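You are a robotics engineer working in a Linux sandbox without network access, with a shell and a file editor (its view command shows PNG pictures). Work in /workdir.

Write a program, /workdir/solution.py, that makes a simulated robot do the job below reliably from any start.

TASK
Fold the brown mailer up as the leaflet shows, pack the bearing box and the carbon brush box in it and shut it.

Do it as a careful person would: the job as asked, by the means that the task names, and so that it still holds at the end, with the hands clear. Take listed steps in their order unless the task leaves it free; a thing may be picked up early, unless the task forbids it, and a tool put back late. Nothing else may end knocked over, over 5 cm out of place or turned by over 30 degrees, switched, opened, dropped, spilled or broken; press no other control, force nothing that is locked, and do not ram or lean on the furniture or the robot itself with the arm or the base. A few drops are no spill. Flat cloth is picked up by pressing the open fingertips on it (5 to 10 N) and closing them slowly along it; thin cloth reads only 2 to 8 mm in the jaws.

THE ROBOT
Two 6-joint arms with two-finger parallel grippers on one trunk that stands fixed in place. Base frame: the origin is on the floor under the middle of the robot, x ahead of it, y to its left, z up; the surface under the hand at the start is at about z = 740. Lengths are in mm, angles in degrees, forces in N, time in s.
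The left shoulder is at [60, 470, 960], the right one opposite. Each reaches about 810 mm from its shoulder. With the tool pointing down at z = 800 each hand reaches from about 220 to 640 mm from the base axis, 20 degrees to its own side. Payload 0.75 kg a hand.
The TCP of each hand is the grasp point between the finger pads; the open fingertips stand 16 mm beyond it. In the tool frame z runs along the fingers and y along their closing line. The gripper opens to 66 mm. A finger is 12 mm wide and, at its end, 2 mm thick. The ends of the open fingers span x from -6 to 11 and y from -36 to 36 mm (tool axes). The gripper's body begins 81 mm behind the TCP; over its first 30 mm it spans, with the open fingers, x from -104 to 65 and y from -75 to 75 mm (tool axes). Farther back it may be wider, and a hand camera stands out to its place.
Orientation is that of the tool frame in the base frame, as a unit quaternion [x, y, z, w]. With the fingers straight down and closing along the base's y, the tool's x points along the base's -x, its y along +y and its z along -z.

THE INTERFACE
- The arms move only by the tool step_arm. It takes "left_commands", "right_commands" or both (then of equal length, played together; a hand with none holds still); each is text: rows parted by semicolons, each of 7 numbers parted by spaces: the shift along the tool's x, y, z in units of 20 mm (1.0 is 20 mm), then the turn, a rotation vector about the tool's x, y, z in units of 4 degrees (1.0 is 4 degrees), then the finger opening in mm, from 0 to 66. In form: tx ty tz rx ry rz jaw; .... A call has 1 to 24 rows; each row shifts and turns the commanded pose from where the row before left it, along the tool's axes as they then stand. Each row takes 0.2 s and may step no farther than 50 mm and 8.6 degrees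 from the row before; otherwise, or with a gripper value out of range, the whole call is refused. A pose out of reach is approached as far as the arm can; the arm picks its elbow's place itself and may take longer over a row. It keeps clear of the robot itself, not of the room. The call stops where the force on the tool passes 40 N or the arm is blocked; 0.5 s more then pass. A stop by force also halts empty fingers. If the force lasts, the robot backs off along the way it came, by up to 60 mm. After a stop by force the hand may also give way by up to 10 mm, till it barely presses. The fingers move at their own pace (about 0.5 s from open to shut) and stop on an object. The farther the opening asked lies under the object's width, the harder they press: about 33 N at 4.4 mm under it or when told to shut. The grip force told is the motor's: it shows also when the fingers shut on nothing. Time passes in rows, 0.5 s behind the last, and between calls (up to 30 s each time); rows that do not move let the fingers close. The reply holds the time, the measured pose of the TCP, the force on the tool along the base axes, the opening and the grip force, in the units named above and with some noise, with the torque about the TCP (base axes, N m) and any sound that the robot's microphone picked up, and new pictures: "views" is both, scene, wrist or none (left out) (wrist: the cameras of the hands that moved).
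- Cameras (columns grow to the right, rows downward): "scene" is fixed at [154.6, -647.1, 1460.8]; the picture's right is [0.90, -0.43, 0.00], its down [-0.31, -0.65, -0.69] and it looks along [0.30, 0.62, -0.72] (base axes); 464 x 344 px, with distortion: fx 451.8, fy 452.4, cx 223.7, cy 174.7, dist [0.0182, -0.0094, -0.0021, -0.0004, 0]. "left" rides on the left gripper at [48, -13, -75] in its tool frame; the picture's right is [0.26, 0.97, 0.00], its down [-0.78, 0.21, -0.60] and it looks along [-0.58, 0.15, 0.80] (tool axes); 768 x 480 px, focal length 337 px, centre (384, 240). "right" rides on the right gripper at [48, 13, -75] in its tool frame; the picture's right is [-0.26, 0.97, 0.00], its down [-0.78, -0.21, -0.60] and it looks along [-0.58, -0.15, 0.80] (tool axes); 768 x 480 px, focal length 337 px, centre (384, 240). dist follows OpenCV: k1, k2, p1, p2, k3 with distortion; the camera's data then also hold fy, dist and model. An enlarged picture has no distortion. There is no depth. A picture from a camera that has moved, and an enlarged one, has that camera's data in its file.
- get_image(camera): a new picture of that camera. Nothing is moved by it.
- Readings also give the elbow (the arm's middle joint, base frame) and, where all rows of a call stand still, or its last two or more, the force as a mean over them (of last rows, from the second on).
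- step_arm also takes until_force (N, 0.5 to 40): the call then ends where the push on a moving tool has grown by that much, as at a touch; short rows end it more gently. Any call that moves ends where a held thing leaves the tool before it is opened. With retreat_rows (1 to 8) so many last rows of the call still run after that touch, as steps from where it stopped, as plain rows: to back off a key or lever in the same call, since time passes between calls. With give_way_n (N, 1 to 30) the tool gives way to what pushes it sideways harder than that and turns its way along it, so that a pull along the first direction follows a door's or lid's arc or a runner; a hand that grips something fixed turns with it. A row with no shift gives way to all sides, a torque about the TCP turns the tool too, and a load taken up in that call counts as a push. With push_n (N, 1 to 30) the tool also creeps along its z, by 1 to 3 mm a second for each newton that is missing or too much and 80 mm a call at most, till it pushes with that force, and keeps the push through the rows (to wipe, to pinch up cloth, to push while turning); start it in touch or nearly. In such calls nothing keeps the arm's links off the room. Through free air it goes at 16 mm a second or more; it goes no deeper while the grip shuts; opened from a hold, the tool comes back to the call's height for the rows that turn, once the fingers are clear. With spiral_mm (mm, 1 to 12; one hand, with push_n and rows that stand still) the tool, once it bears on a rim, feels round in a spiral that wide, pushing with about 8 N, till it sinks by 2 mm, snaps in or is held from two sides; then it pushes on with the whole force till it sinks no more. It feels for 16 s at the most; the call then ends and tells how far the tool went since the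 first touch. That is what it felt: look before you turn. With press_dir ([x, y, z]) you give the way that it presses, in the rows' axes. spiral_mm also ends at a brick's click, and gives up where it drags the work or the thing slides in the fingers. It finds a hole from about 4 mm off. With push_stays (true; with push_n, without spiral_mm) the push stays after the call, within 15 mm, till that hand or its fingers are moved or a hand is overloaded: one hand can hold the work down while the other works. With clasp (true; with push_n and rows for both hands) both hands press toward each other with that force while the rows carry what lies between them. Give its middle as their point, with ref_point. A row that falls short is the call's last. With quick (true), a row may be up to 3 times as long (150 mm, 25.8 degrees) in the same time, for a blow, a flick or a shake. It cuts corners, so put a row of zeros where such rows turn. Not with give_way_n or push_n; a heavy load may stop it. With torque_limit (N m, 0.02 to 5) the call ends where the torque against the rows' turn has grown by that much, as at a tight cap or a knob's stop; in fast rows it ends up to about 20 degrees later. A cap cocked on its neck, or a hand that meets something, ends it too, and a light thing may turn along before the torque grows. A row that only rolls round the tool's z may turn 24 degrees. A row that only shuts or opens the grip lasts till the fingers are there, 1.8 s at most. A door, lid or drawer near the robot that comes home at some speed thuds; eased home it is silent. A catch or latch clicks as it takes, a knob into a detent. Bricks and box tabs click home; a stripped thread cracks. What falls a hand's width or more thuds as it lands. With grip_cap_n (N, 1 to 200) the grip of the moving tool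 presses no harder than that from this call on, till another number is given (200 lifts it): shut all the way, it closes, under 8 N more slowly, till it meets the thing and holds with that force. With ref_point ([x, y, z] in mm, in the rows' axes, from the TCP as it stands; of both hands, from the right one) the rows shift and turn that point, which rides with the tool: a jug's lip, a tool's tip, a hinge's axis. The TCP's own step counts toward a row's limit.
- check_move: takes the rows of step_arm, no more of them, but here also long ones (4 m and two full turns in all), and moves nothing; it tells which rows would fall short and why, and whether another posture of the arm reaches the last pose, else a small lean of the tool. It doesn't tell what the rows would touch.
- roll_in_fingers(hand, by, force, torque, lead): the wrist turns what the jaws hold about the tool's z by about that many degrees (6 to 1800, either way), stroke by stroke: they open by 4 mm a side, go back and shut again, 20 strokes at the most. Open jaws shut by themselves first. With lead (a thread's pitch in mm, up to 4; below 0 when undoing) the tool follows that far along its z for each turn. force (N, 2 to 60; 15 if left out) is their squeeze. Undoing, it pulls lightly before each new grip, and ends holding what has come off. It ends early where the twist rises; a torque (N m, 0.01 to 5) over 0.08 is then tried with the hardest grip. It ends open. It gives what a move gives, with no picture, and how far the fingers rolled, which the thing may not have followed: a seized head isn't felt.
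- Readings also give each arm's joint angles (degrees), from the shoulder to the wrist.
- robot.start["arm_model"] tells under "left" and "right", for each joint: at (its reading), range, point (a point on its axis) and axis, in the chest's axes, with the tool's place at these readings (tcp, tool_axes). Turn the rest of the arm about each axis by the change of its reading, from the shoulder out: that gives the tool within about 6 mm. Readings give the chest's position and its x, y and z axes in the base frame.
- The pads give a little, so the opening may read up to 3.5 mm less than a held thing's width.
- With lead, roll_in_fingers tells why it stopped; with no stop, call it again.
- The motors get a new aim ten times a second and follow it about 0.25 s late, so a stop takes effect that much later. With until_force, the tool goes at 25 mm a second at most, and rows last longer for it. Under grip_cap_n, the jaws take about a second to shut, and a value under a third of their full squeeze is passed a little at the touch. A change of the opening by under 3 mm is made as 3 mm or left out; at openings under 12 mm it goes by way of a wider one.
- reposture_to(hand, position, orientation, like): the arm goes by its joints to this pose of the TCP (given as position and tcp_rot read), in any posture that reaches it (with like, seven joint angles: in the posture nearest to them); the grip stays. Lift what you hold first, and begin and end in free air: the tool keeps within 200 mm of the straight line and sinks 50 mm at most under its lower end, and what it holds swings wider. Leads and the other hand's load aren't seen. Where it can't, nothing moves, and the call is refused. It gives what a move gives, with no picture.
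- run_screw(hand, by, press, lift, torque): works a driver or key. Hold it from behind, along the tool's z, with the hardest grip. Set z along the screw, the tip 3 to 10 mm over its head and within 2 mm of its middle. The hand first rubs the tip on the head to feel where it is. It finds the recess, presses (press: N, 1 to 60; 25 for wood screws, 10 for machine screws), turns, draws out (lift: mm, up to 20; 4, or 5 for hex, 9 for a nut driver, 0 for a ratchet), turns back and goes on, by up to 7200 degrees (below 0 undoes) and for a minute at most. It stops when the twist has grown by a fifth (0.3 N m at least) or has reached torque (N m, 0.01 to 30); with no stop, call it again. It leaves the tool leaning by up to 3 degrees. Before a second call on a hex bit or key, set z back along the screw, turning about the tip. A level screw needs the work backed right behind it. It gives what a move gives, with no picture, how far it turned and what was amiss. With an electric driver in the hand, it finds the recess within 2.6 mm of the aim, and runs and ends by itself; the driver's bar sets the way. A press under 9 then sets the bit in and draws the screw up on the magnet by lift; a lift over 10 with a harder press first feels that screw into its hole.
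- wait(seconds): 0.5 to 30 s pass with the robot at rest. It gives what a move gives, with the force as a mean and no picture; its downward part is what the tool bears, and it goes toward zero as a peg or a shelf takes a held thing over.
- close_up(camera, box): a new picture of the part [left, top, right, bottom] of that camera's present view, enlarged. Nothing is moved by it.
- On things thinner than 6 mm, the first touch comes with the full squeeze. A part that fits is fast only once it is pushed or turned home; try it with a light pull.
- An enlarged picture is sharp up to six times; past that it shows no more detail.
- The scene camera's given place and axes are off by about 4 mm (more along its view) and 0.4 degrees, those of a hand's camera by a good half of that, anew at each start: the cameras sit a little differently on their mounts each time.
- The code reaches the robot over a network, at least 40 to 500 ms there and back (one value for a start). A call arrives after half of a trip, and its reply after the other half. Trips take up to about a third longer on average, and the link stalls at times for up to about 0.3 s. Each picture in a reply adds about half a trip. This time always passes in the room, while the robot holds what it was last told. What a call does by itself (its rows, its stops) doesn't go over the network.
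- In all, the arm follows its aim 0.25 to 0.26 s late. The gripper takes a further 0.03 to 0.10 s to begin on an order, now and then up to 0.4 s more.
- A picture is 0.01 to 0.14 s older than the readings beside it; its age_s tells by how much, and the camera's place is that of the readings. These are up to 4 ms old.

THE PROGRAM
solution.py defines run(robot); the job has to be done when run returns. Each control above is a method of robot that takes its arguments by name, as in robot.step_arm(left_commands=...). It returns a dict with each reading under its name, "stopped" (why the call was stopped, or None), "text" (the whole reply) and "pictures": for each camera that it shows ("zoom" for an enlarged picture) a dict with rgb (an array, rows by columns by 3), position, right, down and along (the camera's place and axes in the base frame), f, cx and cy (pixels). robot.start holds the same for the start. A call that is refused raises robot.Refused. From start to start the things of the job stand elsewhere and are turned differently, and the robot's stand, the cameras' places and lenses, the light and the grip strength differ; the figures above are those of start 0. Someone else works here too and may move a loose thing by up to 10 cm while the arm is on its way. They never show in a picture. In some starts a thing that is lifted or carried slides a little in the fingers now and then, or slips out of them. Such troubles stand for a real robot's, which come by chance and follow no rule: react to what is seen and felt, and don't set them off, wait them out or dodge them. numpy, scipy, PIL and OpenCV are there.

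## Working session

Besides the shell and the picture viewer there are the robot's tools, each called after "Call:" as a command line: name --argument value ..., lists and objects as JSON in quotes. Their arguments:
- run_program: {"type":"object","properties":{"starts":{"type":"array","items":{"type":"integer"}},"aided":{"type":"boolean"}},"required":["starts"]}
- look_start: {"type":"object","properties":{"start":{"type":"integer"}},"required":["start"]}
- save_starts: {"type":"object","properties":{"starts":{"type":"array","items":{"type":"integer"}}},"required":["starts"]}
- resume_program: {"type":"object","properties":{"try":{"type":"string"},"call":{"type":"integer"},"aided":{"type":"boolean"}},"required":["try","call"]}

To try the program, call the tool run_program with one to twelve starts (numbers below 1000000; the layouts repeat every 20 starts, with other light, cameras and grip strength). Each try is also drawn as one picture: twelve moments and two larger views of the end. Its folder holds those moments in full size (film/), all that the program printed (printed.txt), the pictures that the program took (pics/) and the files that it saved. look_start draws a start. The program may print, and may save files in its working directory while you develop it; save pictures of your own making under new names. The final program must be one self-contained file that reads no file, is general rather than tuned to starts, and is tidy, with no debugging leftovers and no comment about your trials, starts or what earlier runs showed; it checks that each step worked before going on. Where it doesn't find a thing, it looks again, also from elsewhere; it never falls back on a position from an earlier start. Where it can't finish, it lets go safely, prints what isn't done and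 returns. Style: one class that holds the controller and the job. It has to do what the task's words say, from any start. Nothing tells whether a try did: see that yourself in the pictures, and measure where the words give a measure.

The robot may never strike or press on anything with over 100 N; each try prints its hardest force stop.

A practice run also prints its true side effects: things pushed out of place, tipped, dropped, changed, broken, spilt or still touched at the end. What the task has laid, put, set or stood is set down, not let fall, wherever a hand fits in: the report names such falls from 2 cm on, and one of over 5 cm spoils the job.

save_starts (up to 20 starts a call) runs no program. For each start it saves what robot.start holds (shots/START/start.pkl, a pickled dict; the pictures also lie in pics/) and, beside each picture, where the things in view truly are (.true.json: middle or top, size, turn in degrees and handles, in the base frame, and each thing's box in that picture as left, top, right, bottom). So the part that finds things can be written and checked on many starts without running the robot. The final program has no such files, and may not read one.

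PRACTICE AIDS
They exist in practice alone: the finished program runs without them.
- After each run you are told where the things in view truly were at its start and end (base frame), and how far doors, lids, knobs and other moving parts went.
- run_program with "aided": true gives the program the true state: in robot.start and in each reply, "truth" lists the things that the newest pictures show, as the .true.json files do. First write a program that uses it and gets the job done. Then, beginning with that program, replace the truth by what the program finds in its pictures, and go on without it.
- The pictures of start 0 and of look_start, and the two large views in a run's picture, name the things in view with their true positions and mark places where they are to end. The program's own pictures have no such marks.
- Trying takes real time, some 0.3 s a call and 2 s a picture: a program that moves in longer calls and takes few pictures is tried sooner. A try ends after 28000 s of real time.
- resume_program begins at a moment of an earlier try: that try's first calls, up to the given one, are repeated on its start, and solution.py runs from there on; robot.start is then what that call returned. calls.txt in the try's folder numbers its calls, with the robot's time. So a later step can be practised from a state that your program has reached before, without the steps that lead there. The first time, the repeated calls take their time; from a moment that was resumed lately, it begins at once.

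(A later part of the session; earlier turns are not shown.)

Call:
run_program --starts '[100,101,102,103,104,105,106,107,108,109,110,111]'

```text
start 100: the program ran to its end; ended at 1637 s after 889 calls; force stops 0; side effects: none; picture: runs/090_start100/film.png
truly, at the start (base frame, mm): brown mailer middle [357.0, -37.0, 741.0], turned -59.0 degrees; bearing box middle [464.0, 227.0, 749.0], turned 65.0 degrees; brown mailer inside top [361.0, -35.0, 743.0], turned -59.0 degrees; carbon brush box middle [345.0, -319.0, 748.0], turned -41.0 degrees; brown mailer right front ear middle [346.0, -178.0, 741.0], turned to -0.0 degrees (shut 90.0, open 0.0); brown mailer right outer wall middle [420.0, -141.0, 741.0], turned to -0.0 degrees (shut 90.0, open 0.0); brown mailer right wall top middle [436.0, -167.0, 741.0], turned to 0.0 degrees (shut 90.0, open 0.0); brown mailer right inner wall middle [451.0, -193.0, 741.0], turned to 0.0 degrees (shut 90.0, open 0.0); brown mailer left back ear middle [369.0, 104.0, 741.0], turned to 0.0 degrees (shut 90.0, open 0.0); brown mailer left wall top middle [279.0, 93.0, 741.0], turned to 0.0 degrees (shut 90.0, open 0.0); brown mailer left outer wall middle [295.0, 66.0, 741.0], turned to -0.0 degrees (shut 90.0, open 0.0); brown mailer left inner wall middle [263.0, 119.0, 741.0], turned to 0.0 degrees (shut 90.0, open 0.0); brown mailer front wall middle [286.0, -80.0, 741.0], turned to 0.0 degrees (shut 90.0, open 0.0); brown mailer right back ear middle [487.0, -93.0, 741.0], turned to 0.0 degrees (shut 90.0, open 0.0); brown mailer left lid wing middle [448.0, 137.0, 741.0], turned to 0.0 degrees (shut 90.0, open 0.0); brown mailer left front ear middle [227.0, 18.0, 741.0], turned to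 -0.0 degrees (shut 90.0, open 0.0)
truly, at the end (base frame, mm): brown mailer left wall top middle [381.0, 79.0, 797.0], turned to 84.1 degrees (shut 90.0, open 0.0); brown mailer right wall top middle [386.0, -101.0, 796.0], turned to 92.2 degrees (shut 90.0, open 0.0); brown mailer left outer wall middle [381.0, 83.0, 769.0], turned to 89.5 degrees (shut 90.0, open 0.0); brown mailer right outer wall middle [386.0, -104.0, 769.0], turned to 89.5 degrees (shut 90.0, open 0.0); brown mailer left lid wing middle [382.0, 72.0, 774.0], turned to 88.9 degrees (shut 90.0, open 0.0); brown mailer left inner wall middle [382.0, 76.0, 770.0], turned to 95.1 degrees (shut 90.0, open 0.0); brown mailer right lid wing middle [386.0, -93.0, 774.0], turned to 88.9 degrees (shut 90.0, open 0.0); brown mailer right inner wall middle [386.0, -97.0, 769.0], turned to 87.1 degrees (shut 90.0, open 0.0); green plug middle [348.0, -468.0, 770.0], turned -90.0 degrees; black plug middle [310.0, -468.0, 770.0], turned -90.0 degrees; brown plug middle [386.0, -468.0, 770.0], turned -90.0 degrees; blue plug middle [424.0, -468.0, 770.0], turned -90.0 degrees; brown mailer lid middle [384.0, -11.0, 794.0], turned to 91.1 degrees (shut 90.0, open 0.0); brown mailer front wall middle [327.0, -12.0, 769.0], turned to 89.2 degrees (shut 90.0, open 0.0); brown mailer tuck flap middle [330.0, -12.0, 768.0], turned to 88.4 degrees (shut 90.0, open 0.0); brown mailer back wall middle [440.0, -9.0, 769.0], turned to 91.3 degrees (shut 90.0, open 0.0)
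truly, parts that move: brown mailer right front ear turns from 90 (shut) to 0 (open) degrees: -0 at the start, -36.9 to 154.8 on the way, 89.5 at the end; brown mailer right outer wall turns from 90 (shut) to 0 (open) degrees: -0 at the start, -4.4 to 90.5 on the way, 89.5 at the end; brown mailer right wall top turns from 90 (shut) to 0 (open) degrees: 0 at the start, 0 to 98 on the way, 92.2 at the end; brown mailer right inner wall turns from 90 (shut) to 0 (open) degrees: 0 at the start, -0.1 to 120.8 on the way, 87.1 at the end; brown mailer left back ear turns from 90 (shut) to 0 (open) degrees: 0 at the start, -34 to 155.6 on the way, 89.5 at the end; brown mailer left wall top turns from 90 (shut) to 0 (open) degrees: 0 at the start, 0 to 98 on the way, 84.1 at the end; brown mailer left outer wall turns from 90 (shut) to 0 (open) degrees: -0 at the start, -6.3 to 90.6 on the way, 89.5 at the end; brown mailer left inner wall turns from 90 (shut) to 0 (open) degrees: 0 at the start, 0 to 120.3 on the way, 95.1 at the end
The mailer is folded, packed and shut.

start 101: the program ran to its end; ended at 1513 s after 945 calls; force stops 0; side effects: none; picture: runs/090_start101/film.png
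truly, at the start (base frame, mm): brown mailer middle [355.0, 30.0, 741.0], turned -120.0 degrees; bearing box middle [456.0, 352.0, 749.0], turned -76.0 degrees; brown mailer inside top [358.0, 28.0, 743.0], turned -120.0 degrees; carbon brush box middle [340.0, -280.0, 748.0], turned 112.0 degrees; brown mailer right back ear middle [370.0, -111.0, 741.0], turned to 0.0 degrees (shut 90.0, open 0.0); brown mailer right outer wall middle [295.0, -75.0, 741.0], turned to -0.0 degrees (shut 90.0, open 0.0); brown mailer right wall top middle [279.0, -102.0, 741.0], turned to 0.0 degrees (shut 90.0, open 0.0); brown mailer right inner wall middle [264.0, -128.0, 741.0], turned to 0.0 degrees (shut 90.0, open 0.0); brown mailer right lid wing middle [450.0, -142.0, 741.0], turned to 0.0 degrees (shut 90.0, open 0.0); brown mailer back wall middle [428.0, -12.0, 741.0], turned to -0.0 degrees (shut 90.0, open 0.0); brown mailer lid middle [499.0, -53.0, 741.0], turned to -0.0 degrees (shut 90.0, open 0.0); brown mailer front wall middle [282.0, 71.0, 741.0], turned to 0.0 degrees (shut 90.0, open 0.0); brown mailer left front ear middle [340.0, 170.0, 741.0], turned to -0.0 degrees (shut 90.0, open 0.0); brown mailer tuck flap middle [568.0, -92.0, 741.0], turned to -0.0 degrees (shut 90.0, open 0.0); brown mailer left outer wall middle [415.0, 135.0, 741.0], turned to -0.0 degrees (shut 90.0, open 0.0); green plug middle [348.0, -368.0, 770.0], turned -90.0 degrees
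truly, at the end (base frame, mm): green plug middle [348.0, -368.0, 770.0], turned -90.0 degrees; black plug middle [310.0, -368.0, 770.0], turned -90.0 degrees; brown mailer left wall top middle [370.0, 96.0, 797.0], turned to 87.5 degrees (shut 90.0, open 0.0); brown plug middle [386.0, -368.0, 770.0], turned -90.0 degrees; brown mailer right wall top middle [379.0, -84.0, 796.0], turned to 90.6 degrees (shut 90.0, open 0.0); blue plug middle [424.0, -368.0, 770.0], turned -90.0 degrees; brown mailer left outer wall middle [370.0, 99.0, 769.0], turned to 89.5 degrees (shut 90.0, open 0.0); brown mailer left lid wing middle [370.0, 88.0, 774.0], turned to 88.9 degrees (shut 90.0, open 0.0); brown mailer left inner wall middle [370.0, 92.0, 770.0], turned to 91.7 degrees (shut 90.0, open 0.0); brown mailer right outer wall middle [379.0, -87.0, 769.0], turned to 89.5 degrees (shut 90.0, open 0.0); brown mailer right lid wing middle [378.0, -76.0, 774.0], turned to 88.9 degrees (shut 90.0, open 0.0); brown mailer right inner wall middle [379.0, -80.0, 769.0], turned to 88.7 degrees (shut 90.0, open 0.0); brown mailer lid middle [375.0, 6.0, 794.0], turned to 91.2 degrees (shut 90.0, open 0.0); brown mailer front wall middle [318.0, 3.0, 769.0], turned to 89.2 degrees (shut 90.0, open 0.0); brown mailer tuck flap middle [321.0, 3.0, 768.0], turned to 88.4 degrees (shut 90.0, open 0.0); brown mailer back wall middle [430.0, 9.0, 769.0], turned to 91.3 degrees (shut 90.0, open 0.0)
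truly, parts that move: brown mailer right back ear turns from 90 (shut) to 0 (open) degrees: 0 at the start, -43.4 to 154.7 on the way, 89.5 at the end; brown mailer right outer wall turns from 90 (shut) to 0 (open) degrees: -0 at the start, -4.3 to 90.5 on the way, 89.5 at the end; brown mailer right wall top turns from 90 (shut) to 0 (open) degrees: 0 at the start, 0 to 98.1 on the way, 90.6 at the end; brown mailer right inner wall turns from 90 (shut) to 0 (open) degrees: 0 at the start, 0 to 120.1 on the way, 88.7 at the end; brown mailer right lid wing turns from 90 (shut) to 0 (open) degrees: 0 at the start, -13.1 to 152.3 on the way, 88.9 at the end; brown mailer back wall turns from 90 (shut) to 0 (open) degrees: -0 at the start, -0 to 152.5 on the way, 91.3 at the end; brown mailer lid turns from 90 (shut) to 0 (open) degrees: -0 at the start, -2.3 to 91.2 on the way, 91.2 at the end; brown mailer front wall turns from 90 (shut) to 0 (open) degrees: 0 at the start, 0 to 147.7 on the way, 89.2 at the end
The mailer is folded, packed and shut.

start 102: the program ran to its end; ended at 1545 s after 932 calls; force stops 0; side effects: none; picture: runs/090_start102/film.png
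truly, at the start (base frame, mm): brown mailer middle [340.0, -144.0, 741.0], turned -105.0 degrees; bearing box middle [415.0, 164.0, 749.0], turned -87.0 degrees; brown mailer inside top [344.0, -145.0, 743.0], turned -105.0 degrees; carbon brush box middle [417.0, -440.0, 748.0], turned 177.0 degrees; brown mailer left wall top middle [380.0, 2.0, 741.0], turned to 0.0 degrees (shut 90.0, open 0.0); brown mailer left outer wall middle [372.0, -27.0, 741.0], turned to -0.0 degrees (shut 90.0, open 0.0); brown mailer left inner wall middle [388.0, 32.0, 741.0], turned to 0.0 degrees (shut 90.0, open 0.0); brown mailer left front ear middle [291.0, -11.0, 741.0], turned to -0.0 degrees (shut 90.0, open 0.0); brown mailer left back ear middle [450.0, -55.0, 741.0], turned to 0.0 degrees (shut 90.0, open 0.0); green plug middle [348.0, -568.0, 770.0], turned -90.0 degrees; brown plug middle [386.0, -568.0, 770.0], turned -90.0 degrees; black plug middle [310.0, -568.0, 770.0], turned -90.0 degrees; blue plug middle [424.0, -568.0, 770.0], turned -90.0 degrees; brown mailer right inner wall middle [292.0, -320.0, 741.0], turned to 0.0 degrees (shut 90.0, open 0.0); brown mailer front wall middle [259.0, -122.0, 741.0], turned to 0.0 degrees (shut 90.0, open 0.0); brown mailer right wall top middle [300.0, -290.0, 741.0], turned to 0.0 degrees (shut 90.0, open 0.0)
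truly, at the end (base frame, mm): brown mailer left wall top middle [371.0, 81.0, 796.0], turned to 93.1 degrees (shut 90.0, open 0.0); brown mailer right wall top middle [372.0, -100.0, 797.0], turned to 85.3 degrees (shut 90.0, open 0.0); brown mailer left outer wall middle [371.0, 84.0, 769.0], turned to 89.5 degrees (shut 90.0, open 0.0); brown mailer right outer wall middle [372.0, -103.0, 769.0], turned to 89.5 degrees (shut 90.0, open 0.0); brown mailer left lid wing middle [371.0, 73.0, 774.0], turned to 89.6 degrees (shut 90.0, open 0.0); brown mailer right lid wing middle [372.0, -92.0, 774.0], turned to 89.6 degrees (shut 90.0, open 0.0); brown mailer right inner wall middle [372.0, -96.0, 770.0], turned to 93.9 degrees (shut 90.0, open 0.0); brown mailer left inner wall middle [371.0, 77.0, 769.0], turned to 86.2 degrees (shut 90.0, open 0.0); folded work shorts middle [412.0, 387.0, 764.0], turned -89.0 degrees; folded work shorts middle [403.0, 382.0, 748.0], turned -91.0 degrees; brown mailer lid middle [372.0, -9.0, 794.0], turned to 91.3 degrees (shut 90.0, open 0.0); brown mailer front wall middle [315.0, -10.0, 769.0], turned to 89.3 degrees (shut 90.0, open 0.0); brown mailer tuck flap middle [318.0, -10.0, 768.0], turned to 88.2 degrees (shut 90.0, open 0.0); brown mailer back wall middle [428.0, -9.0, 769.0], turned to 91.1 degrees (shut 90.0, open 0.0); green plug middle [348.0, -568.0, 770.0], turned -90.0 degrees; black plug middle [310.0, -568.0, 770.0], turned -90.0 degrees
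truly, parts that move: brown mailer left wall top turns from 90 (shut) to 0 (open) degrees: 0 at the start, 0 to 97.5 on the way, 93.1 at the end; brown mailer left outer wall turns from 90 (shut) to 0 (open) degrees: -0 at the start, -6.2 to 90.6 on the way, 89.5 at the end; brown mailer left inner wall turns from 90 (shut) to 0 (open) degrees: 0 at the start, 0 to 110.1 on the way, 86.2 at the end; brown mailer left front ear turns from 90 (shut) to 0 (open) degrees: -0 at the start, -48.2 to 157.7 on the way, 89.5 at the end; brown mailer left back ear turns from 90 (shut) to 0 (open) degrees: 0 at the start, -38 to 146.4 on the way, 89.5 at the end; brown mailer right inner wall turns from 90 (shut) to 0 (open) degrees: 0 at the start, 0 to 109.2 on the way, 93.9 at the end; brown mailer front wall turns from 90 (shut) to 0 (open) degrees: 0 at the start, 0 to 152 on the way, 89.3 at the end; brown mailer right wall top turns from 90 (shut) to 0 (open) degrees: 0 at the start, 0 to 98.2 on the way, 85.3 at the end
Trouble: the bearing box is no longer where it was
The mailer is folded, packed and shut.

start 103: the program ran to its end; ended at 217 s after 154 calls; force stops 0; side effects: none; picture: runs/090_start103/film.png
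truly, at the start (base frame, mm): brown mailer middle [400.0, -139.0, 741.0], turned -92.0 degrees; bearing box middle [515.0, 159.0, 749.0], turned -105.0 degrees; brown mailer inside top [404.0, -139.0, 743.0], turned -92.0 degrees; carbon brush box middle [510.0, -423.0, 748.0], turned -62.0 degrees; brown mailer left inner wall middle [407.0, 43.0, 741.0], turned to 0.0 degrees (shut 90.0, open 0.0); brown mailer right wall top middle [394.0, -291.0, 741.0], turned to 0.0 degrees (shut 90.0, open 0.0); brown mailer left wall top middle [405.0, 13.0, 741.0], turned to 0.0 degrees (shut 90.0, open 0.0); brown mailer right outer wall middle [395.0, -260.0, 741.0], turned to -0.0 degrees (shut 90.0, open 0.0); brown mailer right inner wall middle [393.0, -321.0, 741.0], turned to 0.0 degrees (shut 90.0, open 0.0); brown mailer left front ear middle [321.0, -21.0, 741.0], turned to -0.0 degrees (shut 90.0, open 0.0); brown mailer right front ear middle [313.0, -250.0, 741.0], turned to -0.0 degrees (shut 90.0, open 0.0); brown mailer left outer wall middle [404.0, -18.0, 741.0], turned to -0.0 degrees (shut 90.0, open 0.0); brown mailer right back ear middle [478.0, -257.0, 741.0], turned to 0.0 degrees (shut 90.0, open 0.0); brown mailer left back ear middle [487.0, -27.0, 741.0], turned to 0.0 degrees (shut 90.0, open 0.0); brown mailer front wall middle [316.0, -136.0, 741.0], turned to 0.0 degrees (shut 90.0, open 0.0); brown mailer back wall middle [484.0, -142.0, 741.0], turned to -0.0 degrees (shut 90.0, open 0.0)
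truly, at the end (base frame, mm): brown mailer middle [400.0, -139.0, 741.0], turned -92.0 degrees; bearing box middle [588.0, 95.0, 749.0], turned -104.0 degrees; brown mailer inside top [404.0, -139.0, 743.0], turned -92.0 degrees; carbon brush box middle [510.0, -423.0, 748.0], turned -62.0 degrees; brown mailer right inner wall middle [393.0, -321.0, 741.0], turned to 0.0 degrees (shut 90.0, open 0.0); brown mailer right wall top middle [394.0, -291.0, 741.0], turned to 0.0 degrees (shut 90.0, open 0.0); brown mailer right front ear middle [313.0, -250.0, 741.0], turned to -0.0 degrees (shut 90.0, open 0.0); brown mailer right outer wall middle [395.0, -260.0, 741.0], turned to -0.0 degrees (shut 90.0, open 0.0); brown mailer left inner wall middle [407.0, 43.0, 741.0], turned to 0.0 degrees (shut 90.0, open 0.0); brown mailer right back ear middle [478.0, -257.0, 741.0], turned to 0.0 degrees (shut 90.0, open 0.0); brown mailer left wall top middle [405.0, 13.0, 741.0], turned to 0.0 degrees (shut 90.0, open 0.0); brown mailer front wall middle [316.0, -136.0, 741.0], turned to 0.0 degrees (shut 90.0, open 0.0); brown mailer left front ear middle [321.0, -21.0, 741.0], turned to -0.0 degrees (shut 90.0, open 0.0); brown mailer left outer wall middle [404.0, -18.0, 741.0], turned to -0.0 degrees (shut 90.0, open 0.0); black plug middle [360.0, -568.0, 770.0], turned -90.0 degrees; green plug middle [398.0, -568.0, 770.0], turned -90.0 degrees
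truly, parts that move: brown mailer left inner wall turns from 90 (shut) to 0 (open) degrees: 0 at the start, 0 to 0 on the way, 0 at the end; brown mailer right wall top turns from 90 (shut) to 0 (open) degrees: 0 at the start, 0 to 0 on the way, 0 at the end; brown mailer left wall top turns from 90 (shut) to 0 (open) degrees: 0 at the start, 0 to 0 on the way, 0 at the end; brown mailer right outer wall turns from 90 (shut) to 0 (open) degrees: -0 at the start, -0 to -0 on the way, -0 at the end; brown mailer right inner wall turns from 90 (shut) to 0 (open) degrees: 0 at the start, 0 to 0 on the way, 0 at the end; brown mailer left front ear turns from 90 (shut) to 0 (open) degrees: -0 at the start, -0 to -0 on the way, -0 at the end; brown mailer right front ear turns from 90 (shut) to 0 (open) degrees: -0 at the start, -0 to -0 on the way, -0 at the end; brown mailer left outer wall turns from 90 (shut) to 0 (open) degrees: -0 at the start, -0 to -0 on the way, -0 at the end
Trouble: the bearing box isn't in the fingers
Trouble: no hand can reach the work
Trouble: no hand can reach the work
Trouble: no hand can reach the work
Trouble: no hand can reach the work
Stopped, as moving the bearing box aside didn't work. Not done: starting the creases, raising the front and back walls, turning the ears in, rolling the side walls over, packing the two boxes, shutting the lid.

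start 104: the program ran to its end; ended at 1593 s after 972 calls; force stops 0; side effects: none; picture: runs/090_start104/film.png
truly, at the start (base frame, mm): brown mailer middle [352.0, 74.0, 741.0], turned -85.0 degrees; bearing box middle [453.0, 258.0, 749.0], turned 11.0 degrees; brown mailer inside top [356.0, 74.0, 743.0], turned -85.0 degrees; carbon brush box middle [388.0, -243.0, 748.0], turned -110.0 degrees; brown mailer right wall top middle [364.0, -77.0, 741.0], turned to 0.0 degrees (shut 90.0, open 0.0); brown mailer right inner wall middle [367.0, -107.0, 741.0], turned to 0.0 degrees (shut 90.0, open 0.0); brown mailer right outer wall middle [362.0, -47.0, 741.0], turned to -0.0 degrees (shut 90.0, open 0.0); brown mailer right front ear middle [279.0, -47.0, 741.0], turned to -0.0 degrees (shut 90.0, open 0.0); brown mailer right back ear middle [444.0, -34.0, 741.0], turned to 0.0 degrees (shut 90.0, open 0.0); brown mailer left outer wall middle [343.0, 195.0, 741.0], turned to -0.0 degrees (shut 90.0, open 0.0); brown mailer left wall top middle [340.0, 226.0, 741.0], turned to 0.0 degrees (shut 90.0, open 0.0); brown mailer left back ear middle [426.0, 195.0, 741.0], turned to 0.0 degrees (shut 90.0, open 0.0); brown mailer left inner wall middle [338.0, 256.0, 741.0], turned to 0.0 degrees (shut 90.0, open 0.0); brown mailer left front ear middle [261.0, 182.0, 741.0], turned to -0.0 degrees (shut 90.0, open 0.0); brown mailer front wall middle [269.0, 68.0, 741.0], turned to 0.0 degrees (shut 90.0, open 0.0); brown mailer back wall middle [436.0, 81.0, 741.0], turned to -0.0 degrees (shut 90.0, open 0.0)
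truly, at the end (base frame, mm): brown mailer right wall top middle [383.0, -96.0, 796.0], turned to 90.9 degrees (shut 90.0, open 0.0); brown mailer left wall top middle [378.0, 84.0, 796.0], turned to 92.9 degrees (shut 90.0, open 0.0); green plug middle [348.0, -418.0, 770.0], turned -90.0 degrees; black plug middle [310.0, -418.0, 770.0], turned -90.0 degrees; brown mailer right outer wall middle [383.0, -99.0, 769.0], turned to 89.5 degrees (shut 90.0, open 0.0); brown plug middle [386.0, -418.0, 770.0], turned -90.0 degrees; brown mailer right lid wing middle [383.0, -88.0, 774.0], turned to 89.9 degrees (shut 90.0, open 0.0); brown mailer left outer wall middle [377.0, 88.0, 769.0], turned to 89.5 degrees (shut 90.0, open 0.0); brown mailer right inner wall middle [383.0, -92.0, 769.0], turned to 88.4 degrees (shut 90.0, open 0.0); brown mailer left lid wing middle [378.0, 77.0, 774.0], turned to 88.9 degrees (shut 90.0, open 0.0); brown mailer left inner wall middle [378.0, 81.0, 769.0], turned to 86.4 degrees (shut 90.0, open 0.0); blue plug middle [424.0, -418.0, 770.0], turned -90.0 degrees; brown mailer lid middle [381.0, -6.0, 794.0], turned to 91.5 degrees (shut 90.0, open 0.0); brown mailer front wall middle [324.0, -7.0, 769.0], turned to 89.3 degrees (shut 90.0, open 0.0); brown mailer tuck flap middle [327.0, -7.0, 768.0], turned to 88.0 degrees (shut 90.0, open 0.0); brown mailer back wall middle [436.0, -4.0, 769.0], turned to 90.9 degrees (shut 90.0, open 0.0)
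truly, parts that move: brown mailer right wall top turns from 90 (shut) to 0 (open) degrees: 0 at the start, 0 to 98.2 on the way, 90.9 at the end; brown mailer right inner wall turns from 90 (shut) to 0 (open) degrees: 0 at the start, 0 to 110.4 on the way, 88.4 at the end; brown mailer right outer wall turns from 90 (shut) to 0 (open) degrees: -0 at the start, -4.5 to 90.5 on the way, 89.5 at the end; brown mailer right front ear turns from 90 (shut) to 0 (open) degrees: -0 at the start, -56.1 to 155 on the way, 89.5 at the end; brown mailer right back ear turns from 90 (shut) to 0 (open) degrees: 0 at the start, -35 to 151.9 on the way, 89.5 at the end; brown mailer left outer wall turns from 90 (shut) to 0 (open) degrees: -0 at the start, -6.2 to 90.6 on the way, 89.5 at the end; brown mailer left wall top turns from 90 (shut) to 0 (open) degrees: 0 at the start, 0 to 97.8 on the way, 92.9 at the end; brown mailer left back ear turns from 90 (shut) to 0 (open) degrees: 0 at the start, -35 to 157.4 on the way, 89.5 at the end
The mailer is folded, packed and shut.

start 105: the program ran to its end; ended at 1517 s after 1041 calls; force stops 0; side effects: none; picture: runs/090_start105/film.png
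truly, at the start (base frame, mm): brown mailer middle [391.0, -27.0, 741.0], turned -36.0 degrees; bearing box middle [456.0, 246.0, 749.0], turned 41.0 degrees; brown mailer inside top [394.0, -23.0, 743.0], turned -36.0 degrees; carbon brush box middle [425.0, -269.0, 748.0], turned 4.0 degrees; brown mailer left back ear middle [347.0, 107.0, 741.0], turned to 0.0 degrees (shut 90.0, open 0.0); brown mailer left outer wall middle [293.0, 44.0, 741.0], turned to -0.0 degrees (shut 90.0, open 0.0); brown mailer left wall top middle [268.0, 62.0, 741.0], turned to 0.0 degrees (shut 90.0, open 0.0); brown mailer left inner wall middle [244.0, 80.0, 741.0], turned to 0.0 degrees (shut 90.0, open 0.0); brown mailer left lid wing middle [406.0, 169.0, 741.0], turned to 0.0 degrees (shut 90.0, open 0.0); brown mailer back wall middle [441.0, 42.0, 741.0], turned to -0.0 degrees (shut 90.0, open 0.0); brown mailer left front ear middle [250.0, -27.0, 741.0], turned to -0.0 degrees (shut 90.0, open 0.0); brown mailer lid middle [489.0, 109.0, 741.0], turned to -0.0 degrees (shut 90.0, open 0.0); brown mailer front wall middle [343.0, -95.0, 741.0], turned to 0.0 degrees (shut 90.0, open 0.0); brown mailer right front ear middle [436.0, -161.0, 741.0], turned to -0.0 degrees (shut 90.0, open 0.0); brown mailer tuck flap middle [535.0, 172.0, 741.0], turned to -0.0 degrees (shut 90.0, open 0.0); brown mailer right back ear middle [533.0, -26.0, 741.0], turned to 0.0 degrees (shut 90.0, open 0.0)
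truly, at the end (base frame, mm): brown mailer middle [383.0, 0.0, 741.0], turned -90.0 degrees; bearing box middle [392.0, 30.0, 752.0], turned 89.0 degrees; brown mailer inside top [387.0, 0.0, 743.0], turned -90.0 degrees; carbon brush box middle [386.0, -19.0, 751.0], turned 179.0 degrees; brown mailer left lid wing middle [441.0, 102.0, 853.0], turned to 1.1 degrees (shut 90.0, open 0.0); brown mailer right lid wing middle [443.0, -102.0, 853.0], turned to -0.2 degrees (shut 90.0, open 0.0); brown mailer left wall top middle [383.0, 90.0, 797.0], turned to 88.6 degrees (shut 90.0, open 0.0); brown mailer right wall top middle [384.0, -90.0, 796.0], turned to 93.6 degrees (shut 90.0, open 0.0); brown mailer tuck flap middle [445.0, 0.0, 930.0], turned to -0.5 degrees (shut 90.0, open 0.0); brown mailer right front ear middle [352.0, -90.0, 768.0], turned to 89.5 degrees (shut 90.0, open 0.0); brown mailer left front ear middle [351.0, 90.0, 768.0], turned to 89.5 degrees (shut 90.0, open 0.0); brown mailer right outer wall middle [384.0, -94.0, 769.0], turned to 89.5 degrees (shut 90.0, open 0.0); brown mailer left outer wall middle [383.0, 93.0, 769.0], turned to 89.5 degrees (shut 90.0, open 0.0); brown mailer left inner wall middle [383.0, 86.0, 770.0], turned to 90.6 degrees (shut 90.0, open 0.0); brown mailer right inner wall middle [384.0, -86.0, 769.0], turned to 85.6 degrees (shut 90.0, open 0.0); brown mailer right back ear middle [415.0, -90.0, 768.0], turned to 89.5 degrees (shut 90.0, open 0.0)
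truly, parts that move: brown mailer left back ear turns from 90 (shut) to 0 (open) degrees: 0 at the start, -34.8 to 158.2 on the way, 89.5 at the end; brown mailer left outer wall turns from 90 (shut) to 0 (open) degrees: -0 at the start, -4.3 to 90.5 on the way, 89.5 at the end; brown mailer left wall top turns from 90 (shut) to 0 (open) degrees: 0 at the start, -8.3 to 98 on the way, 88.6 at the end; brown mailer left inner wall turns from 90 (shut) to 0 (open) degrees: 0 at the start, 0 to 108.2 on the way, 90.6 at the end; brown mailer left lid wing turns from 90 (shut) to 0 (open) degrees: 0 at the start, 0 to 1.5 on the way, 1.1 at the end; brown mailer back wall turns from 90 (shut) to 0 (open) degrees: -0 at the start, -0 to 150.2 on the way, 89.5 at the end; brown mailer left front ear turns from 90 (shut) to 0 (open) degrees: -0 at the start, -68.1 to 158.7 on the way, 89.5 at the end; brown mailer lid turns from 90 (shut) to 0 (open) degrees: -0 at the start, -3.6 to 6.8 on the way, -1.5 at the end
Trouble: the carbon brush box isn't in the fingers
Trouble: the carbon brush box is no longer where it was
Trouble: the carbon brush box isn't in the fingers
Trouble: the carbon brush box isn't in the fingers
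Trouble: the carbon brush box is no longer where it was
Stopped, as packing the carbon brush box didn't work. Not done: packing the two boxes, shutting the lid.

start 106: the program ran to its end; ended at 1359 s after 907 calls; force stops 1, the hardest at 40 N; side effects: none; picture: runs/090_start106/film.png
truly, at the start (base frame, mm): brown mailer middle [355.0, -75.0, 741.0], turned 0.0 degrees; bearing box middle [468.0, 196.0, 749.0], turned 5.0 degrees; brown mailer inside top [355.0, -71.0, 743.0], turned 0.0 degrees; carbon brush box middle [343.0, -415.0, 748.0], turned 30.0 degrees; brown mailer lid middle [355.0, 91.0, 741.0], turned to -0.0 degrees (shut 90.0, open 0.0); brown mailer tuck flap middle [355.0, 170.0, 741.0], turned to -0.0 degrees (shut 90.0, open 0.0); brown mailer back wall middle [355.0, 9.0, 741.0], turned to -0.0 degrees (shut 90.0, open 0.0); brown mailer left lid wing middle [253.0, 93.0, 741.0], turned to 0.0 degrees (shut 90.0, open 0.0); brown mailer right lid wing middle [457.0, 93.0, 741.0], turned to 0.0 degrees (shut 90.0, open 0.0); brown mailer left back ear middle [240.0, 8.0, 741.0], turned to 0.0 degrees (shut 90.0, open 0.0); brown mailer right back ear middle [470.0, 8.0, 741.0], turned to 0.0 degrees (shut 90.0, open 0.0); blue plug middle [424.0, -518.0, 770.0], turned -90.0 degrees; brown plug middle [386.0, -518.0, 770.0], turned -90.0 degrees; brown mailer left outer wall middle [234.0, -75.0, 741.0], turned to -0.0 degrees (shut 90.0, open 0.0); green plug middle [348.0, -518.0, 770.0], turned -90.0 degrees; brown mailer right outer wall middle [476.0, -75.0, 741.0], turned to -0.0 degrees (shut 90.0, open 0.0)
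truly, at the end (base frame, mm): brown mailer left wall top middle [372.0, 82.0, 797.0], turned to 89.7 degrees (shut 90.0, open 0.0); brown mailer right wall top middle [375.0, -99.0, 796.0], turned to 93.1 degrees (shut 90.0, open 0.0); brown mailer left outer wall middle [372.0, 85.0, 769.0], turned to 89.5 degrees (shut 90.0, open 0.0); brown mailer right outer wall middle [375.0, -102.0, 769.0], turned to 89.5 degrees (shut 90.0, open 0.0); brown mailer left lid wing middle [372.0, 74.0, 774.0], turned to 89.8 degrees (shut 90.0, open 0.0); brown mailer left inner wall middle [372.0, 78.0, 770.0], turned to 89.5 degrees (shut 90.0, open 0.0); brown mailer right lid wing middle [375.0, -91.0, 774.0], turned to 89.7 degrees (shut 90.0, open 0.0); brown mailer right inner wall middle [375.0, -95.0, 769.0], turned to 86.2 degrees (shut 90.0, open 0.0); brown mailer lid middle [374.0, -8.0, 794.0], turned to 91.5 degrees (shut 90.0, open 0.0); folded work shorts middle [412.0, 437.0, 764.0], turned -89.0 degrees; brown mailer front wall middle [317.0, -9.0, 769.0], turned to 89.3 degrees (shut 90.0, open 0.0); brown mailer tuck flap middle [320.0, -9.0, 768.0], turned to 88.0 degrees (shut 90.0, open 0.0); green plug middle [348.0, -518.0, 770.0], turned -90.0 degrees; black plug middle [310.0, -518.0, 770.0], turned -90.0 degrees; folded work shorts middle [403.0, 432.0, 748.0], turned -91.0 degrees; brown plug middle [386.0, -518.0, 770.0], turned -90.0 degrees
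truly, parts that move: brown mailer lid turns from 90 (shut) to 0 (open) degrees: -0 at the start, -2 to 91.5 on the way, 91.5 at the end; brown mailer tuck flap turns from 90 (shut) to 0 (open) degrees: -0 at the start, -0 to 118.7 on the way, 88 at the end; brown mailer back wall turns from 90 (shut) to 0 (open) degrees: -0 at the start, -0 to 153.7 on the way, 89.9 at the end; brown mailer left lid wing turns from 90 (shut) to 0 (open) degrees: 0 at the start, 0 to 155.7 on the way, 89.8 at the end; brown mailer right lid wing turns from 90 (shut) to 0 (open) degrees: 0 at the start, -12.9 to 155.6 on the way, 89.7 at the end; brown mailer left back ear turns from 90 (shut) to 0 (open) degrees: 0 at the start, -47.2 to 153.6 on the way, 89.5 at the end; brown mailer right back ear turns from 90 (shut) to 0 (open) degrees: 0 at the start, -47.2 to 153.4 on the way, 89.5 at the end; brown mailer left outer wall turns from 90 (shut) to 0 (open) degrees: -0 at the start, -6.2 to 90.8 on the way, 89.5 at the end
Trouble: the bearing box is no longer where it was
The mailer is folded, packed and shut.

start 107: the program ran to its end; ended at 1401 s after 835 calls; force stops 0; side effects: none; picture: runs/090_start107/film.png
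truly, at the start (base frame, mm): brown mailer middle [359.0, -31.0, 741.0], turned -83.0 degrees; bearing box middle [389.0, 297.0, 749.0], turned -65.0 degrees; brown mailer inside top [363.0, -31.0, 743.0], turned -83.0 degrees; carbon brush box middle [466.0, -324.0, 748.0], turned -35.0 degrees; blue plug middle [424.0, -418.0, 770.0], turned -90.0 degrees; brown mailer right inner wall middle [381.0, -212.0, 741.0], turned to 0.0 degrees (shut 90.0, open 0.0); brown plug middle [386.0, -418.0, 770.0], turned -90.0 degrees; brown mailer right wall top middle [377.0, -182.0, 741.0], turned to 0.0 degrees (shut 90.0, open 0.0); brown mailer left wall top middle [340.0, 120.0, 741.0], turned to 0.0 degrees (shut 90.0, open 0.0); brown mailer left outer wall middle [344.0, 89.0, 741.0], turned to -0.0 degrees (shut 90.0, open 0.0); green plug middle [348.0, -418.0, 770.0], turned -90.0 degrees; brown mailer left inner wall middle [337.0, 150.0, 741.0], turned to 0.0 degrees (shut 90.0, open 0.0); brown mailer right outer wall middle [373.0, -151.0, 741.0], turned to -0.0 degrees (shut 90.0, open 0.0); brown mailer right back ear middle [454.0, -135.0, 741.0], turned to 0.0 degrees (shut 90.0, open 0.0); brown mailer left front ear middle [263.0, 73.0, 741.0], turned to -0.0 degrees (shut 90.0, open 0.0); brown mailer left back ear middle [427.0, 93.0, 741.0], turned to 0.0 degrees (shut 90.0, open 0.0)
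truly, at the end (base frame, mm): brown mailer left wall top middle [388.0, 97.0, 796.0], turned to 90.8 degrees (shut 90.0, open 0.0); brown mailer right wall top middle [399.0, -83.0, 797.0], turned to 87.0 degrees (shut 90.0, open 0.0); brown mailer left outer wall middle [388.0, 100.0, 769.0], turned to 89.5 degrees (shut 90.0, open 0.0); brown mailer left lid wing middle [389.0, 89.0, 774.0], turned to 88.9 degrees (shut 90.0, open 0.0); green plug middle [348.0, -418.0, 770.0], turned -90.0 degrees; brown mailer right outer wall middle [399.0, -86.0, 769.0], turned to 89.5 degrees (shut 90.0, open 0.0); brown mailer left inner wall middle [388.0, 93.0, 769.0], turned to 88.5 degrees (shut 90.0, open 0.0); black plug middle [310.0, -418.0, 770.0], turned -90.0 degrees; brown plug middle [386.0, -418.0, 770.0], turned -90.0 degrees; brown mailer right lid wing middle [399.0, -75.0, 774.0], turned to 88.9 degrees (shut 90.0, open 0.0); brown mailer right inner wall middle [399.0, -79.0, 770.0], turned to 92.2 degrees (shut 90.0, open 0.0); blue plug middle [424.0, -418.0, 770.0], turned -90.0 degrees; brown mailer lid middle [394.0, 7.0, 794.0], turned to 91.5 degrees (shut 90.0, open 0.0); brown mailer front wall middle [337.0, 4.0, 769.0], turned to 89.4 degrees (shut 90.0, open 0.0); brown mailer tuck flap middle [340.0, 4.0, 768.0], turned to 88.0 degrees (shut 90.0, open 0.0); brown mailer back wall middle [449.0, 11.0, 769.0], turned to 90.9 degrees (shut 90.0, open 0.0)
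truly, parts that move: brown mailer right inner wall turns from 90 (shut) to 0 (open) degrees: 0 at the start, 0 to 106 on the way, 92.2 at the end; brown mailer right wall top turns from 90 (shut) to 0 (open) degrees: 0 at the start, 0 to 97.5 on the way, 87 at the end; brown mailer left wall top turns from 90 (shut) to 0 (open) degrees: 0 at the start, 0 to 91.7 on the way, 90.8 at the end; brown mailer left outer wall turns from 90 (shut) to 0 (open) degrees: -0 at the start, -6.4 to 91.1 on the way, 89.5 at the end; brown mailer left inner wall turns from 90 (shut) to 0 (open) degrees: 0 at the start, -0.1 to 114 on the way, 88.5 at the end; brown mailer right outer wall turns from 90 (shut) to 0 (open) degrees: -0 at the start, -3.6 to 90.5 on the way, 89.5 at the end; brown mailer right back ear turns from 90 (shut) to 0 (open) degrees: 0 at the start, -58.3 to 153.1 on the way, 89.5 at the end; brown mailer left front ear turns from 90 (shut) to 0 (open) degrees: -0 at the start, -32.2 to 160.1 on the way, 89.5 at the end
The mailer is folded, packed and shut.

start 108: the program ran to its end; ended at 2158 s after 1110 calls; force stops 1, the hardest at 40 N; side effects: none; picture: runs/090_start108/film.png
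truly, at the start (base frame, mm): brown mailer middle [344.0, 108.0, 741.0], turned -94.0 degrees; bearing box middle [465.0, 312.0, 749.0], turned 37.0 degrees; brown mailer inside top [348.0, 108.0, 743.0], turned -94.0 degrees; carbon brush box middle [395.0, -195.0, 748.0], turned 63.0 degrees; brown mailer right inner wall middle [332.0, -74.0, 741.0], turned to 0.0 degrees (shut 90.0, open 0.0); brown mailer right wall top middle [334.0, -43.0, 741.0], turned to 0.0 degrees (shut 90.0, open 0.0); brown mailer right outer wall middle [336.0, -13.0, 741.0], turned to -0.0 degrees (shut 90.0, open 0.0); brown mailer right back ear middle [419.0, -12.0, 741.0], turned to 0.0 degrees (shut 90.0, open 0.0); brown mailer right front ear middle [254.0, -1.0, 741.0], turned to -0.0 degrees (shut 90.0, open 0.0); brown mailer right lid wing middle [504.0, -5.0, 741.0], turned to 0.0 degrees (shut 90.0, open 0.0); brown mailer back wall middle [428.0, 102.0, 741.0], turned to -0.0 degrees (shut 90.0, open 0.0); brown mailer front wall middle [260.0, 114.0, 741.0], turned to 0.0 degrees (shut 90.0, open 0.0); brown mailer left inner wall middle [356.0, 290.0, 741.0], turned to 0.0 degrees (shut 90.0, open 0.0); brown mailer left wall top middle [354.0, 260.0, 741.0], turned to 0.0 degrees (shut 90.0, open 0.0); brown mailer left back ear middle [434.0, 217.0, 741.0], turned to 0.0 degrees (shut 90.0, open 0.0); brown mailer left outer wall middle [352.0, 229.0, 741.0], turned to -0.0 degrees (shut 90.0, open 0.0)
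truly, at the end (base frame, mm): brown mailer middle [374.0, -18.0, 741.0], turned -79.0 degrees; bearing box middle [376.0, 20.0, 752.0], turned -176.0 degrees; brown mailer inside top [378.0, -17.0, 743.0], turned -79.0 degrees; carbon brush box middle [376.0, -66.0, 751.0], turned 6.0 degrees; brown mailer left lid wing middle [391.0, 87.0, 850.0], turned to 30.5 degrees (shut 90.0, open 0.0); brown mailer right lid wing middle [416.0, -95.0, 848.0], turned to 85.0 degrees (shut 90.0, open 0.0); brown mailer tuck flap middle [388.0, -15.0, 914.0], turned to 55.0 degrees (shut 90.0, open 0.0); green plug middle [348.0, -368.0, 770.0], turned -90.0 degrees; brown mailer right wall top middle [391.0, -106.0, 797.0], turned to 89.7 degrees (shut 90.0, open 0.0); black plug middle [310.0, -368.0, 770.0], turned -90.0 degrees; brown plug middle [386.0, -368.0, 770.0], turned -90.0 degrees; blue plug middle [424.0, -368.0, 770.0], turned -90.0 degrees; brown mailer left wall top middle [357.0, 71.0, 796.0], turned to 92.8 degrees (shut 90.0, open 0.0); brown mailer right front ear middle [360.0, -112.0, 768.0], turned to 89.5 degrees (shut 90.0, open 0.0); brown mailer right outer wall middle [392.0, -110.0, 769.0], turned to 89.5 degrees (shut 90.0, open 0.0); brown mailer right inner wall middle [390.0, -103.0, 770.0], turned to 89.6 degrees (shut 90.0, open 0.0)
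truly, parts that move: brown mailer right inner wall turns from 90 (shut) to 0 (open) degrees: 0 at the start, 0 to 109.7 on the way, 89.6 at the end; brown mailer right wall top turns from 90 (shut) to 0 (open) degrees: 0 at the start, 0 to 98.1 on the way, 89.7 at the end; brown mailer right outer wall turns from 90 (shut) to 0 (open) degrees: -0 at the start, -4.4 to 90.6 on the way, 89.5 at the end; brown mailer right back ear turns from 90 (shut) to 0 (open) degrees: 0 at the start, -56 to 152.8 on the way, 89.5 at the end; brown mailer right front ear turns from 90 (shut) to 0 (open) degrees: -0 at the start, -57.1 to 156.4 on the way, 89.5 at the end; brown mailer right lid wing turns from 90 (shut) to 0 (open) degrees: 0 at the start, -14 to 150.7 on the way, 85 at the end; brown mailer back wall turns from 90 (shut) to 0 (open) degrees: -0 at the start, -0 to 155.9 on the way, 90.1 at the end; brown mailer front wall turns from 90 (shut) to 0 (open) degrees: 0 at the start, 0 to 154.4 on the way, 90.2 at the end
Trouble: a move was stopped: stopped in row 4 (left hand): the force on the tool passed its limit at 40 N (the readings are from after the stop); the commanded pose is now the measured one
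Stopped, as bending the left wing didn't work. Not done: shutting the lid.

start 109: the program ran to its end; ended at 1354 s after 902 calls; force stops 0; side effects: none; picture: runs/090_start109/film.png
truly, at the start (base frame, mm): brown mailer middle [353.0, -64.0, 741.0], turned -18.0 degrees; bearing box middle [469.0, 237.0, 749.0], turned 121.0 degrees; brown mailer inside top [354.0, -60.0, 743.0], turned -18.0 degrees; carbon brush box middle [370.0, -366.0, 748.0], turned -179.0 degrees; brown mailer left lid wing middle [309.0, 128.0, 741.0], turned to 0.0 degrees (shut 90.0, open 0.0); brown mailer lid middle [405.0, 94.0, 741.0], turned to -0.0 degrees (shut 90.0, open 0.0); brown mailer back wall middle [380.0, 16.0, 741.0], turned to -0.0 degrees (shut 90.0, open 0.0); brown mailer left back ear middle [270.0, 51.0, 741.0], turned to 0.0 degrees (shut 90.0, open 0.0); brown mailer tuck flap middle [430.0, 169.0, 741.0], turned to -0.0 degrees (shut 90.0, open 0.0); brown mailer left outer wall middle [238.0, -26.0, 741.0], turned to -0.0 degrees (shut 90.0, open 0.0); brown mailer right lid wing middle [503.0, 64.0, 741.0], turned to 0.0 degrees (shut 90.0, open 0.0); brown mailer left wall top middle [209.0, -16.0, 741.0], turned to -0.0 degrees (shut 90.0, open 0.0); brown mailer right back ear middle [488.0, -21.0, 741.0], turned to 0.0 degrees (shut 90.0, open 0.0); brown mailer left inner wall middle [180.0, -7.0, 741.0], turned to -0.0 degrees (shut 90.0, open 0.0); green plug middle [348.0, -468.0, 770.0], turned -90.0 degrees; brown plug middle [386.0, -468.0, 770.0], turned -90.0 degrees
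truly, at the end (base frame, mm): brown mailer left wall top middle [379.0, 80.0, 797.0], turned to 89.0 degrees (shut 90.0, open 0.0); brown mailer right wall top middle [387.0, -100.0, 796.0], turned to 93.0 degrees (shut 90.0, open 0.0); brown mailer left outer wall middle [379.0, 84.0, 769.0], turned to 89.5 degrees (shut 90.0, open 0.0); brown mailer right outer wall middle [387.0, -103.0, 769.0], turned to 89.5 degrees (shut 90.0, open 0.0); brown mailer left lid wing middle [380.0, 73.0, 774.0], turned to 88.9 degrees (shut 90.0, open 0.0); brown mailer left inner wall middle [380.0, 77.0, 770.0], turned to 90.2 degrees (shut 90.0, open 0.0); brown mailer right lid wing middle [387.0, -92.0, 774.0], turned to 89.6 degrees (shut 90.0, open 0.0); brown mailer right inner wall middle [386.0, -96.0, 769.0], turned to 86.3 degrees (shut 90.0, open 0.0); green plug middle [348.0, -468.0, 770.0], turned -90.0 degrees; black plug middle [310.0, -468.0, 770.0], turned -90.0 degrees; brown plug middle [386.0, -468.0, 770.0], turned -90.0 degrees; blue plug middle [424.0, -468.0, 770.0], turned -90.0 degrees; brown mailer lid middle [384.0, -10.0, 794.0], turned to 91.5 degrees (shut 90.0, open 0.0); brown mailer front wall middle [326.0, -12.0, 769.0], turned to 89.3 degrees (shut 90.0, open 0.0); brown mailer tuck flap middle [329.0, -12.0, 768.0], turned to 88.0 degrees (shut 90.0, open 0.0); brown mailer back wall middle [439.0, -8.0, 769.0], turned to 90.9 degrees (shut 90.0, open 0.0)
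truly, parts that move: brown mailer left lid wing turns from 90 (shut) to 0 (open) degrees: 0 at the start, -0.2 to 153.5 on the way, 88.9 at the end; brown mailer lid turns from 90 (shut) to 0 (open) degrees: -0 at the start, -2.8 to 91.5 on the way, 91.5 at the end; brown mailer back wall turns from 90 (shut) to 0 (open) degrees: -0 at the start, -0 to 153.3 on the way, 90.9 at the end; brown mailer left back ear turns from 90 (shut) to 0 (open) degrees: 0 at the start, -46.4 to 155.1 on the way, 89.5 at the end; brown mailer tuck flap turns from 90 (shut) to 0 (open) degrees: -0 at the start, -0 to 120.1 on the way, 88 at the end; brown mailer left outer wall turns from 90 (shut) to 0 (open) degrees: -0 at the start, -6.4 to 90.6 on the way, 89.5 at the end; brown mailer right lid wing turns from 90 (shut) to 0 (open) degrees: 0 at the start, -11.5 to 156.3 on the way, 89.6 at the end; brown mailer left wall top turns from 90 (shut) to 0 (open) degrees: -0 at the start, -0 to 98 on the way, 89 at the end
The mailer is folded, packed and shut.

start 110: the program ran to its end; ended at 1311 s after 869 calls; force stops 0; side effects: none; picture: runs/090_start110/film.png
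truly, at the start (base frame, mm): brown mailer middle [342.0, -133.0, 741.0], turned -92.0 degrees; bearing box middle [445.0, 123.0, 749.0], turned -57.0 degrees; brown mailer inside top [346.0, -133.0, 743.0], turned -92.0 degrees; carbon brush box middle [337.0, -419.0, 748.0], turned -52.0 degrees; brown mailer left front ear middle [262.0, -16.0, 741.0], turned to -0.0 degrees (shut 90.0, open 0.0); brown mailer left outer wall middle [345.0, -12.0, 741.0], turned to -0.0 degrees (shut 90.0, open 0.0); brown mailer left wall top middle [346.0, 19.0, 741.0], turned to 0.0 degrees (shut 90.0, open 0.0); brown mailer left inner wall middle [347.0, 49.0, 741.0], turned to 0.0 degrees (shut 90.0, open 0.0); brown mailer front wall middle [258.0, -131.0, 741.0], turned to 0.0 degrees (shut 90.0, open 0.0); brown mailer left back ear middle [428.0, -21.0, 741.0], turned to 0.0 degrees (shut 90.0, open 0.0); brown mailer back wall middle [426.0, -135.0, 741.0], turned to -0.0 degrees (shut 90.0, open 0.0); brown mailer right inner wall middle [337.0, -315.0, 741.0], turned to 0.0 degrees (shut 90.0, open 0.0); brown mailer right wall top middle [338.0, -285.0, 741.0], turned to 0.0 degrees (shut 90.0, open 0.0); brown mailer right back ear middle [422.0, -250.0, 741.0], turned to 0.0 degrees (shut 90.0, open 0.0); brown plug middle [386.0, -568.0, 770.0], turned -90.0 degrees; blue plug middle [424.0, -568.0, 770.0], turned -90.0 degrees
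truly, at the end (base frame, mm): brown mailer left wall top middle [378.0, 80.0, 797.0], turned to 85.7 degrees (shut 90.0, open 0.0); brown mailer right wall top middle [380.0, -101.0, 796.0], turned to 93.0 degrees (shut 90.0, open 0.0); brown mailer left outer wall middle [378.0, 83.0, 769.0], turned to 89.5 degrees (shut 90.0, open 0.0); brown mailer right outer wall middle [381.0, -104.0, 769.0], turned to 89.5 degrees (shut 90.0, open 0.0); brown mailer left lid wing middle [378.0, 72.0, 774.0], turned to 89.7 degrees (shut 90.0, open 0.0); brown mailer left inner wall middle [378.0, 76.0, 770.0], turned to 93.6 degrees (shut 90.0, open 0.0); brown mailer right lid wing middle [381.0, -93.0, 774.0], turned to 88.9 degrees (shut 90.0, open 0.0); brown mailer right inner wall middle [380.0, -97.0, 769.0], turned to 86.2 degrees (shut 90.0, open 0.0); folded work shorts middle [412.0, 387.0, 764.0], turned -89.0 degrees; folded work shorts middle [403.0, 382.0, 748.0], turned -91.0 degrees; brown mailer lid middle [380.0, -10.0, 794.0], turned to 91.4 degrees (shut 90.0, open 0.0); brown mailer front wall middle [322.0, -11.0, 769.0], turned to 89.3 degrees (shut 90.0, open 0.0); brown mailer tuck flap middle [325.0, -11.0, 768.0], turned to 88.1 degrees (shut 90.0, open 0.0); brown mailer back wall middle [435.0, -9.0, 769.0], turned to 91.0 degrees (shut 90.0, open 0.0); green plug middle [348.0, -568.0, 770.0], turned -90.0 degrees; black plug middle [310.0, -568.0, 770.0], turned -90.0 degrees
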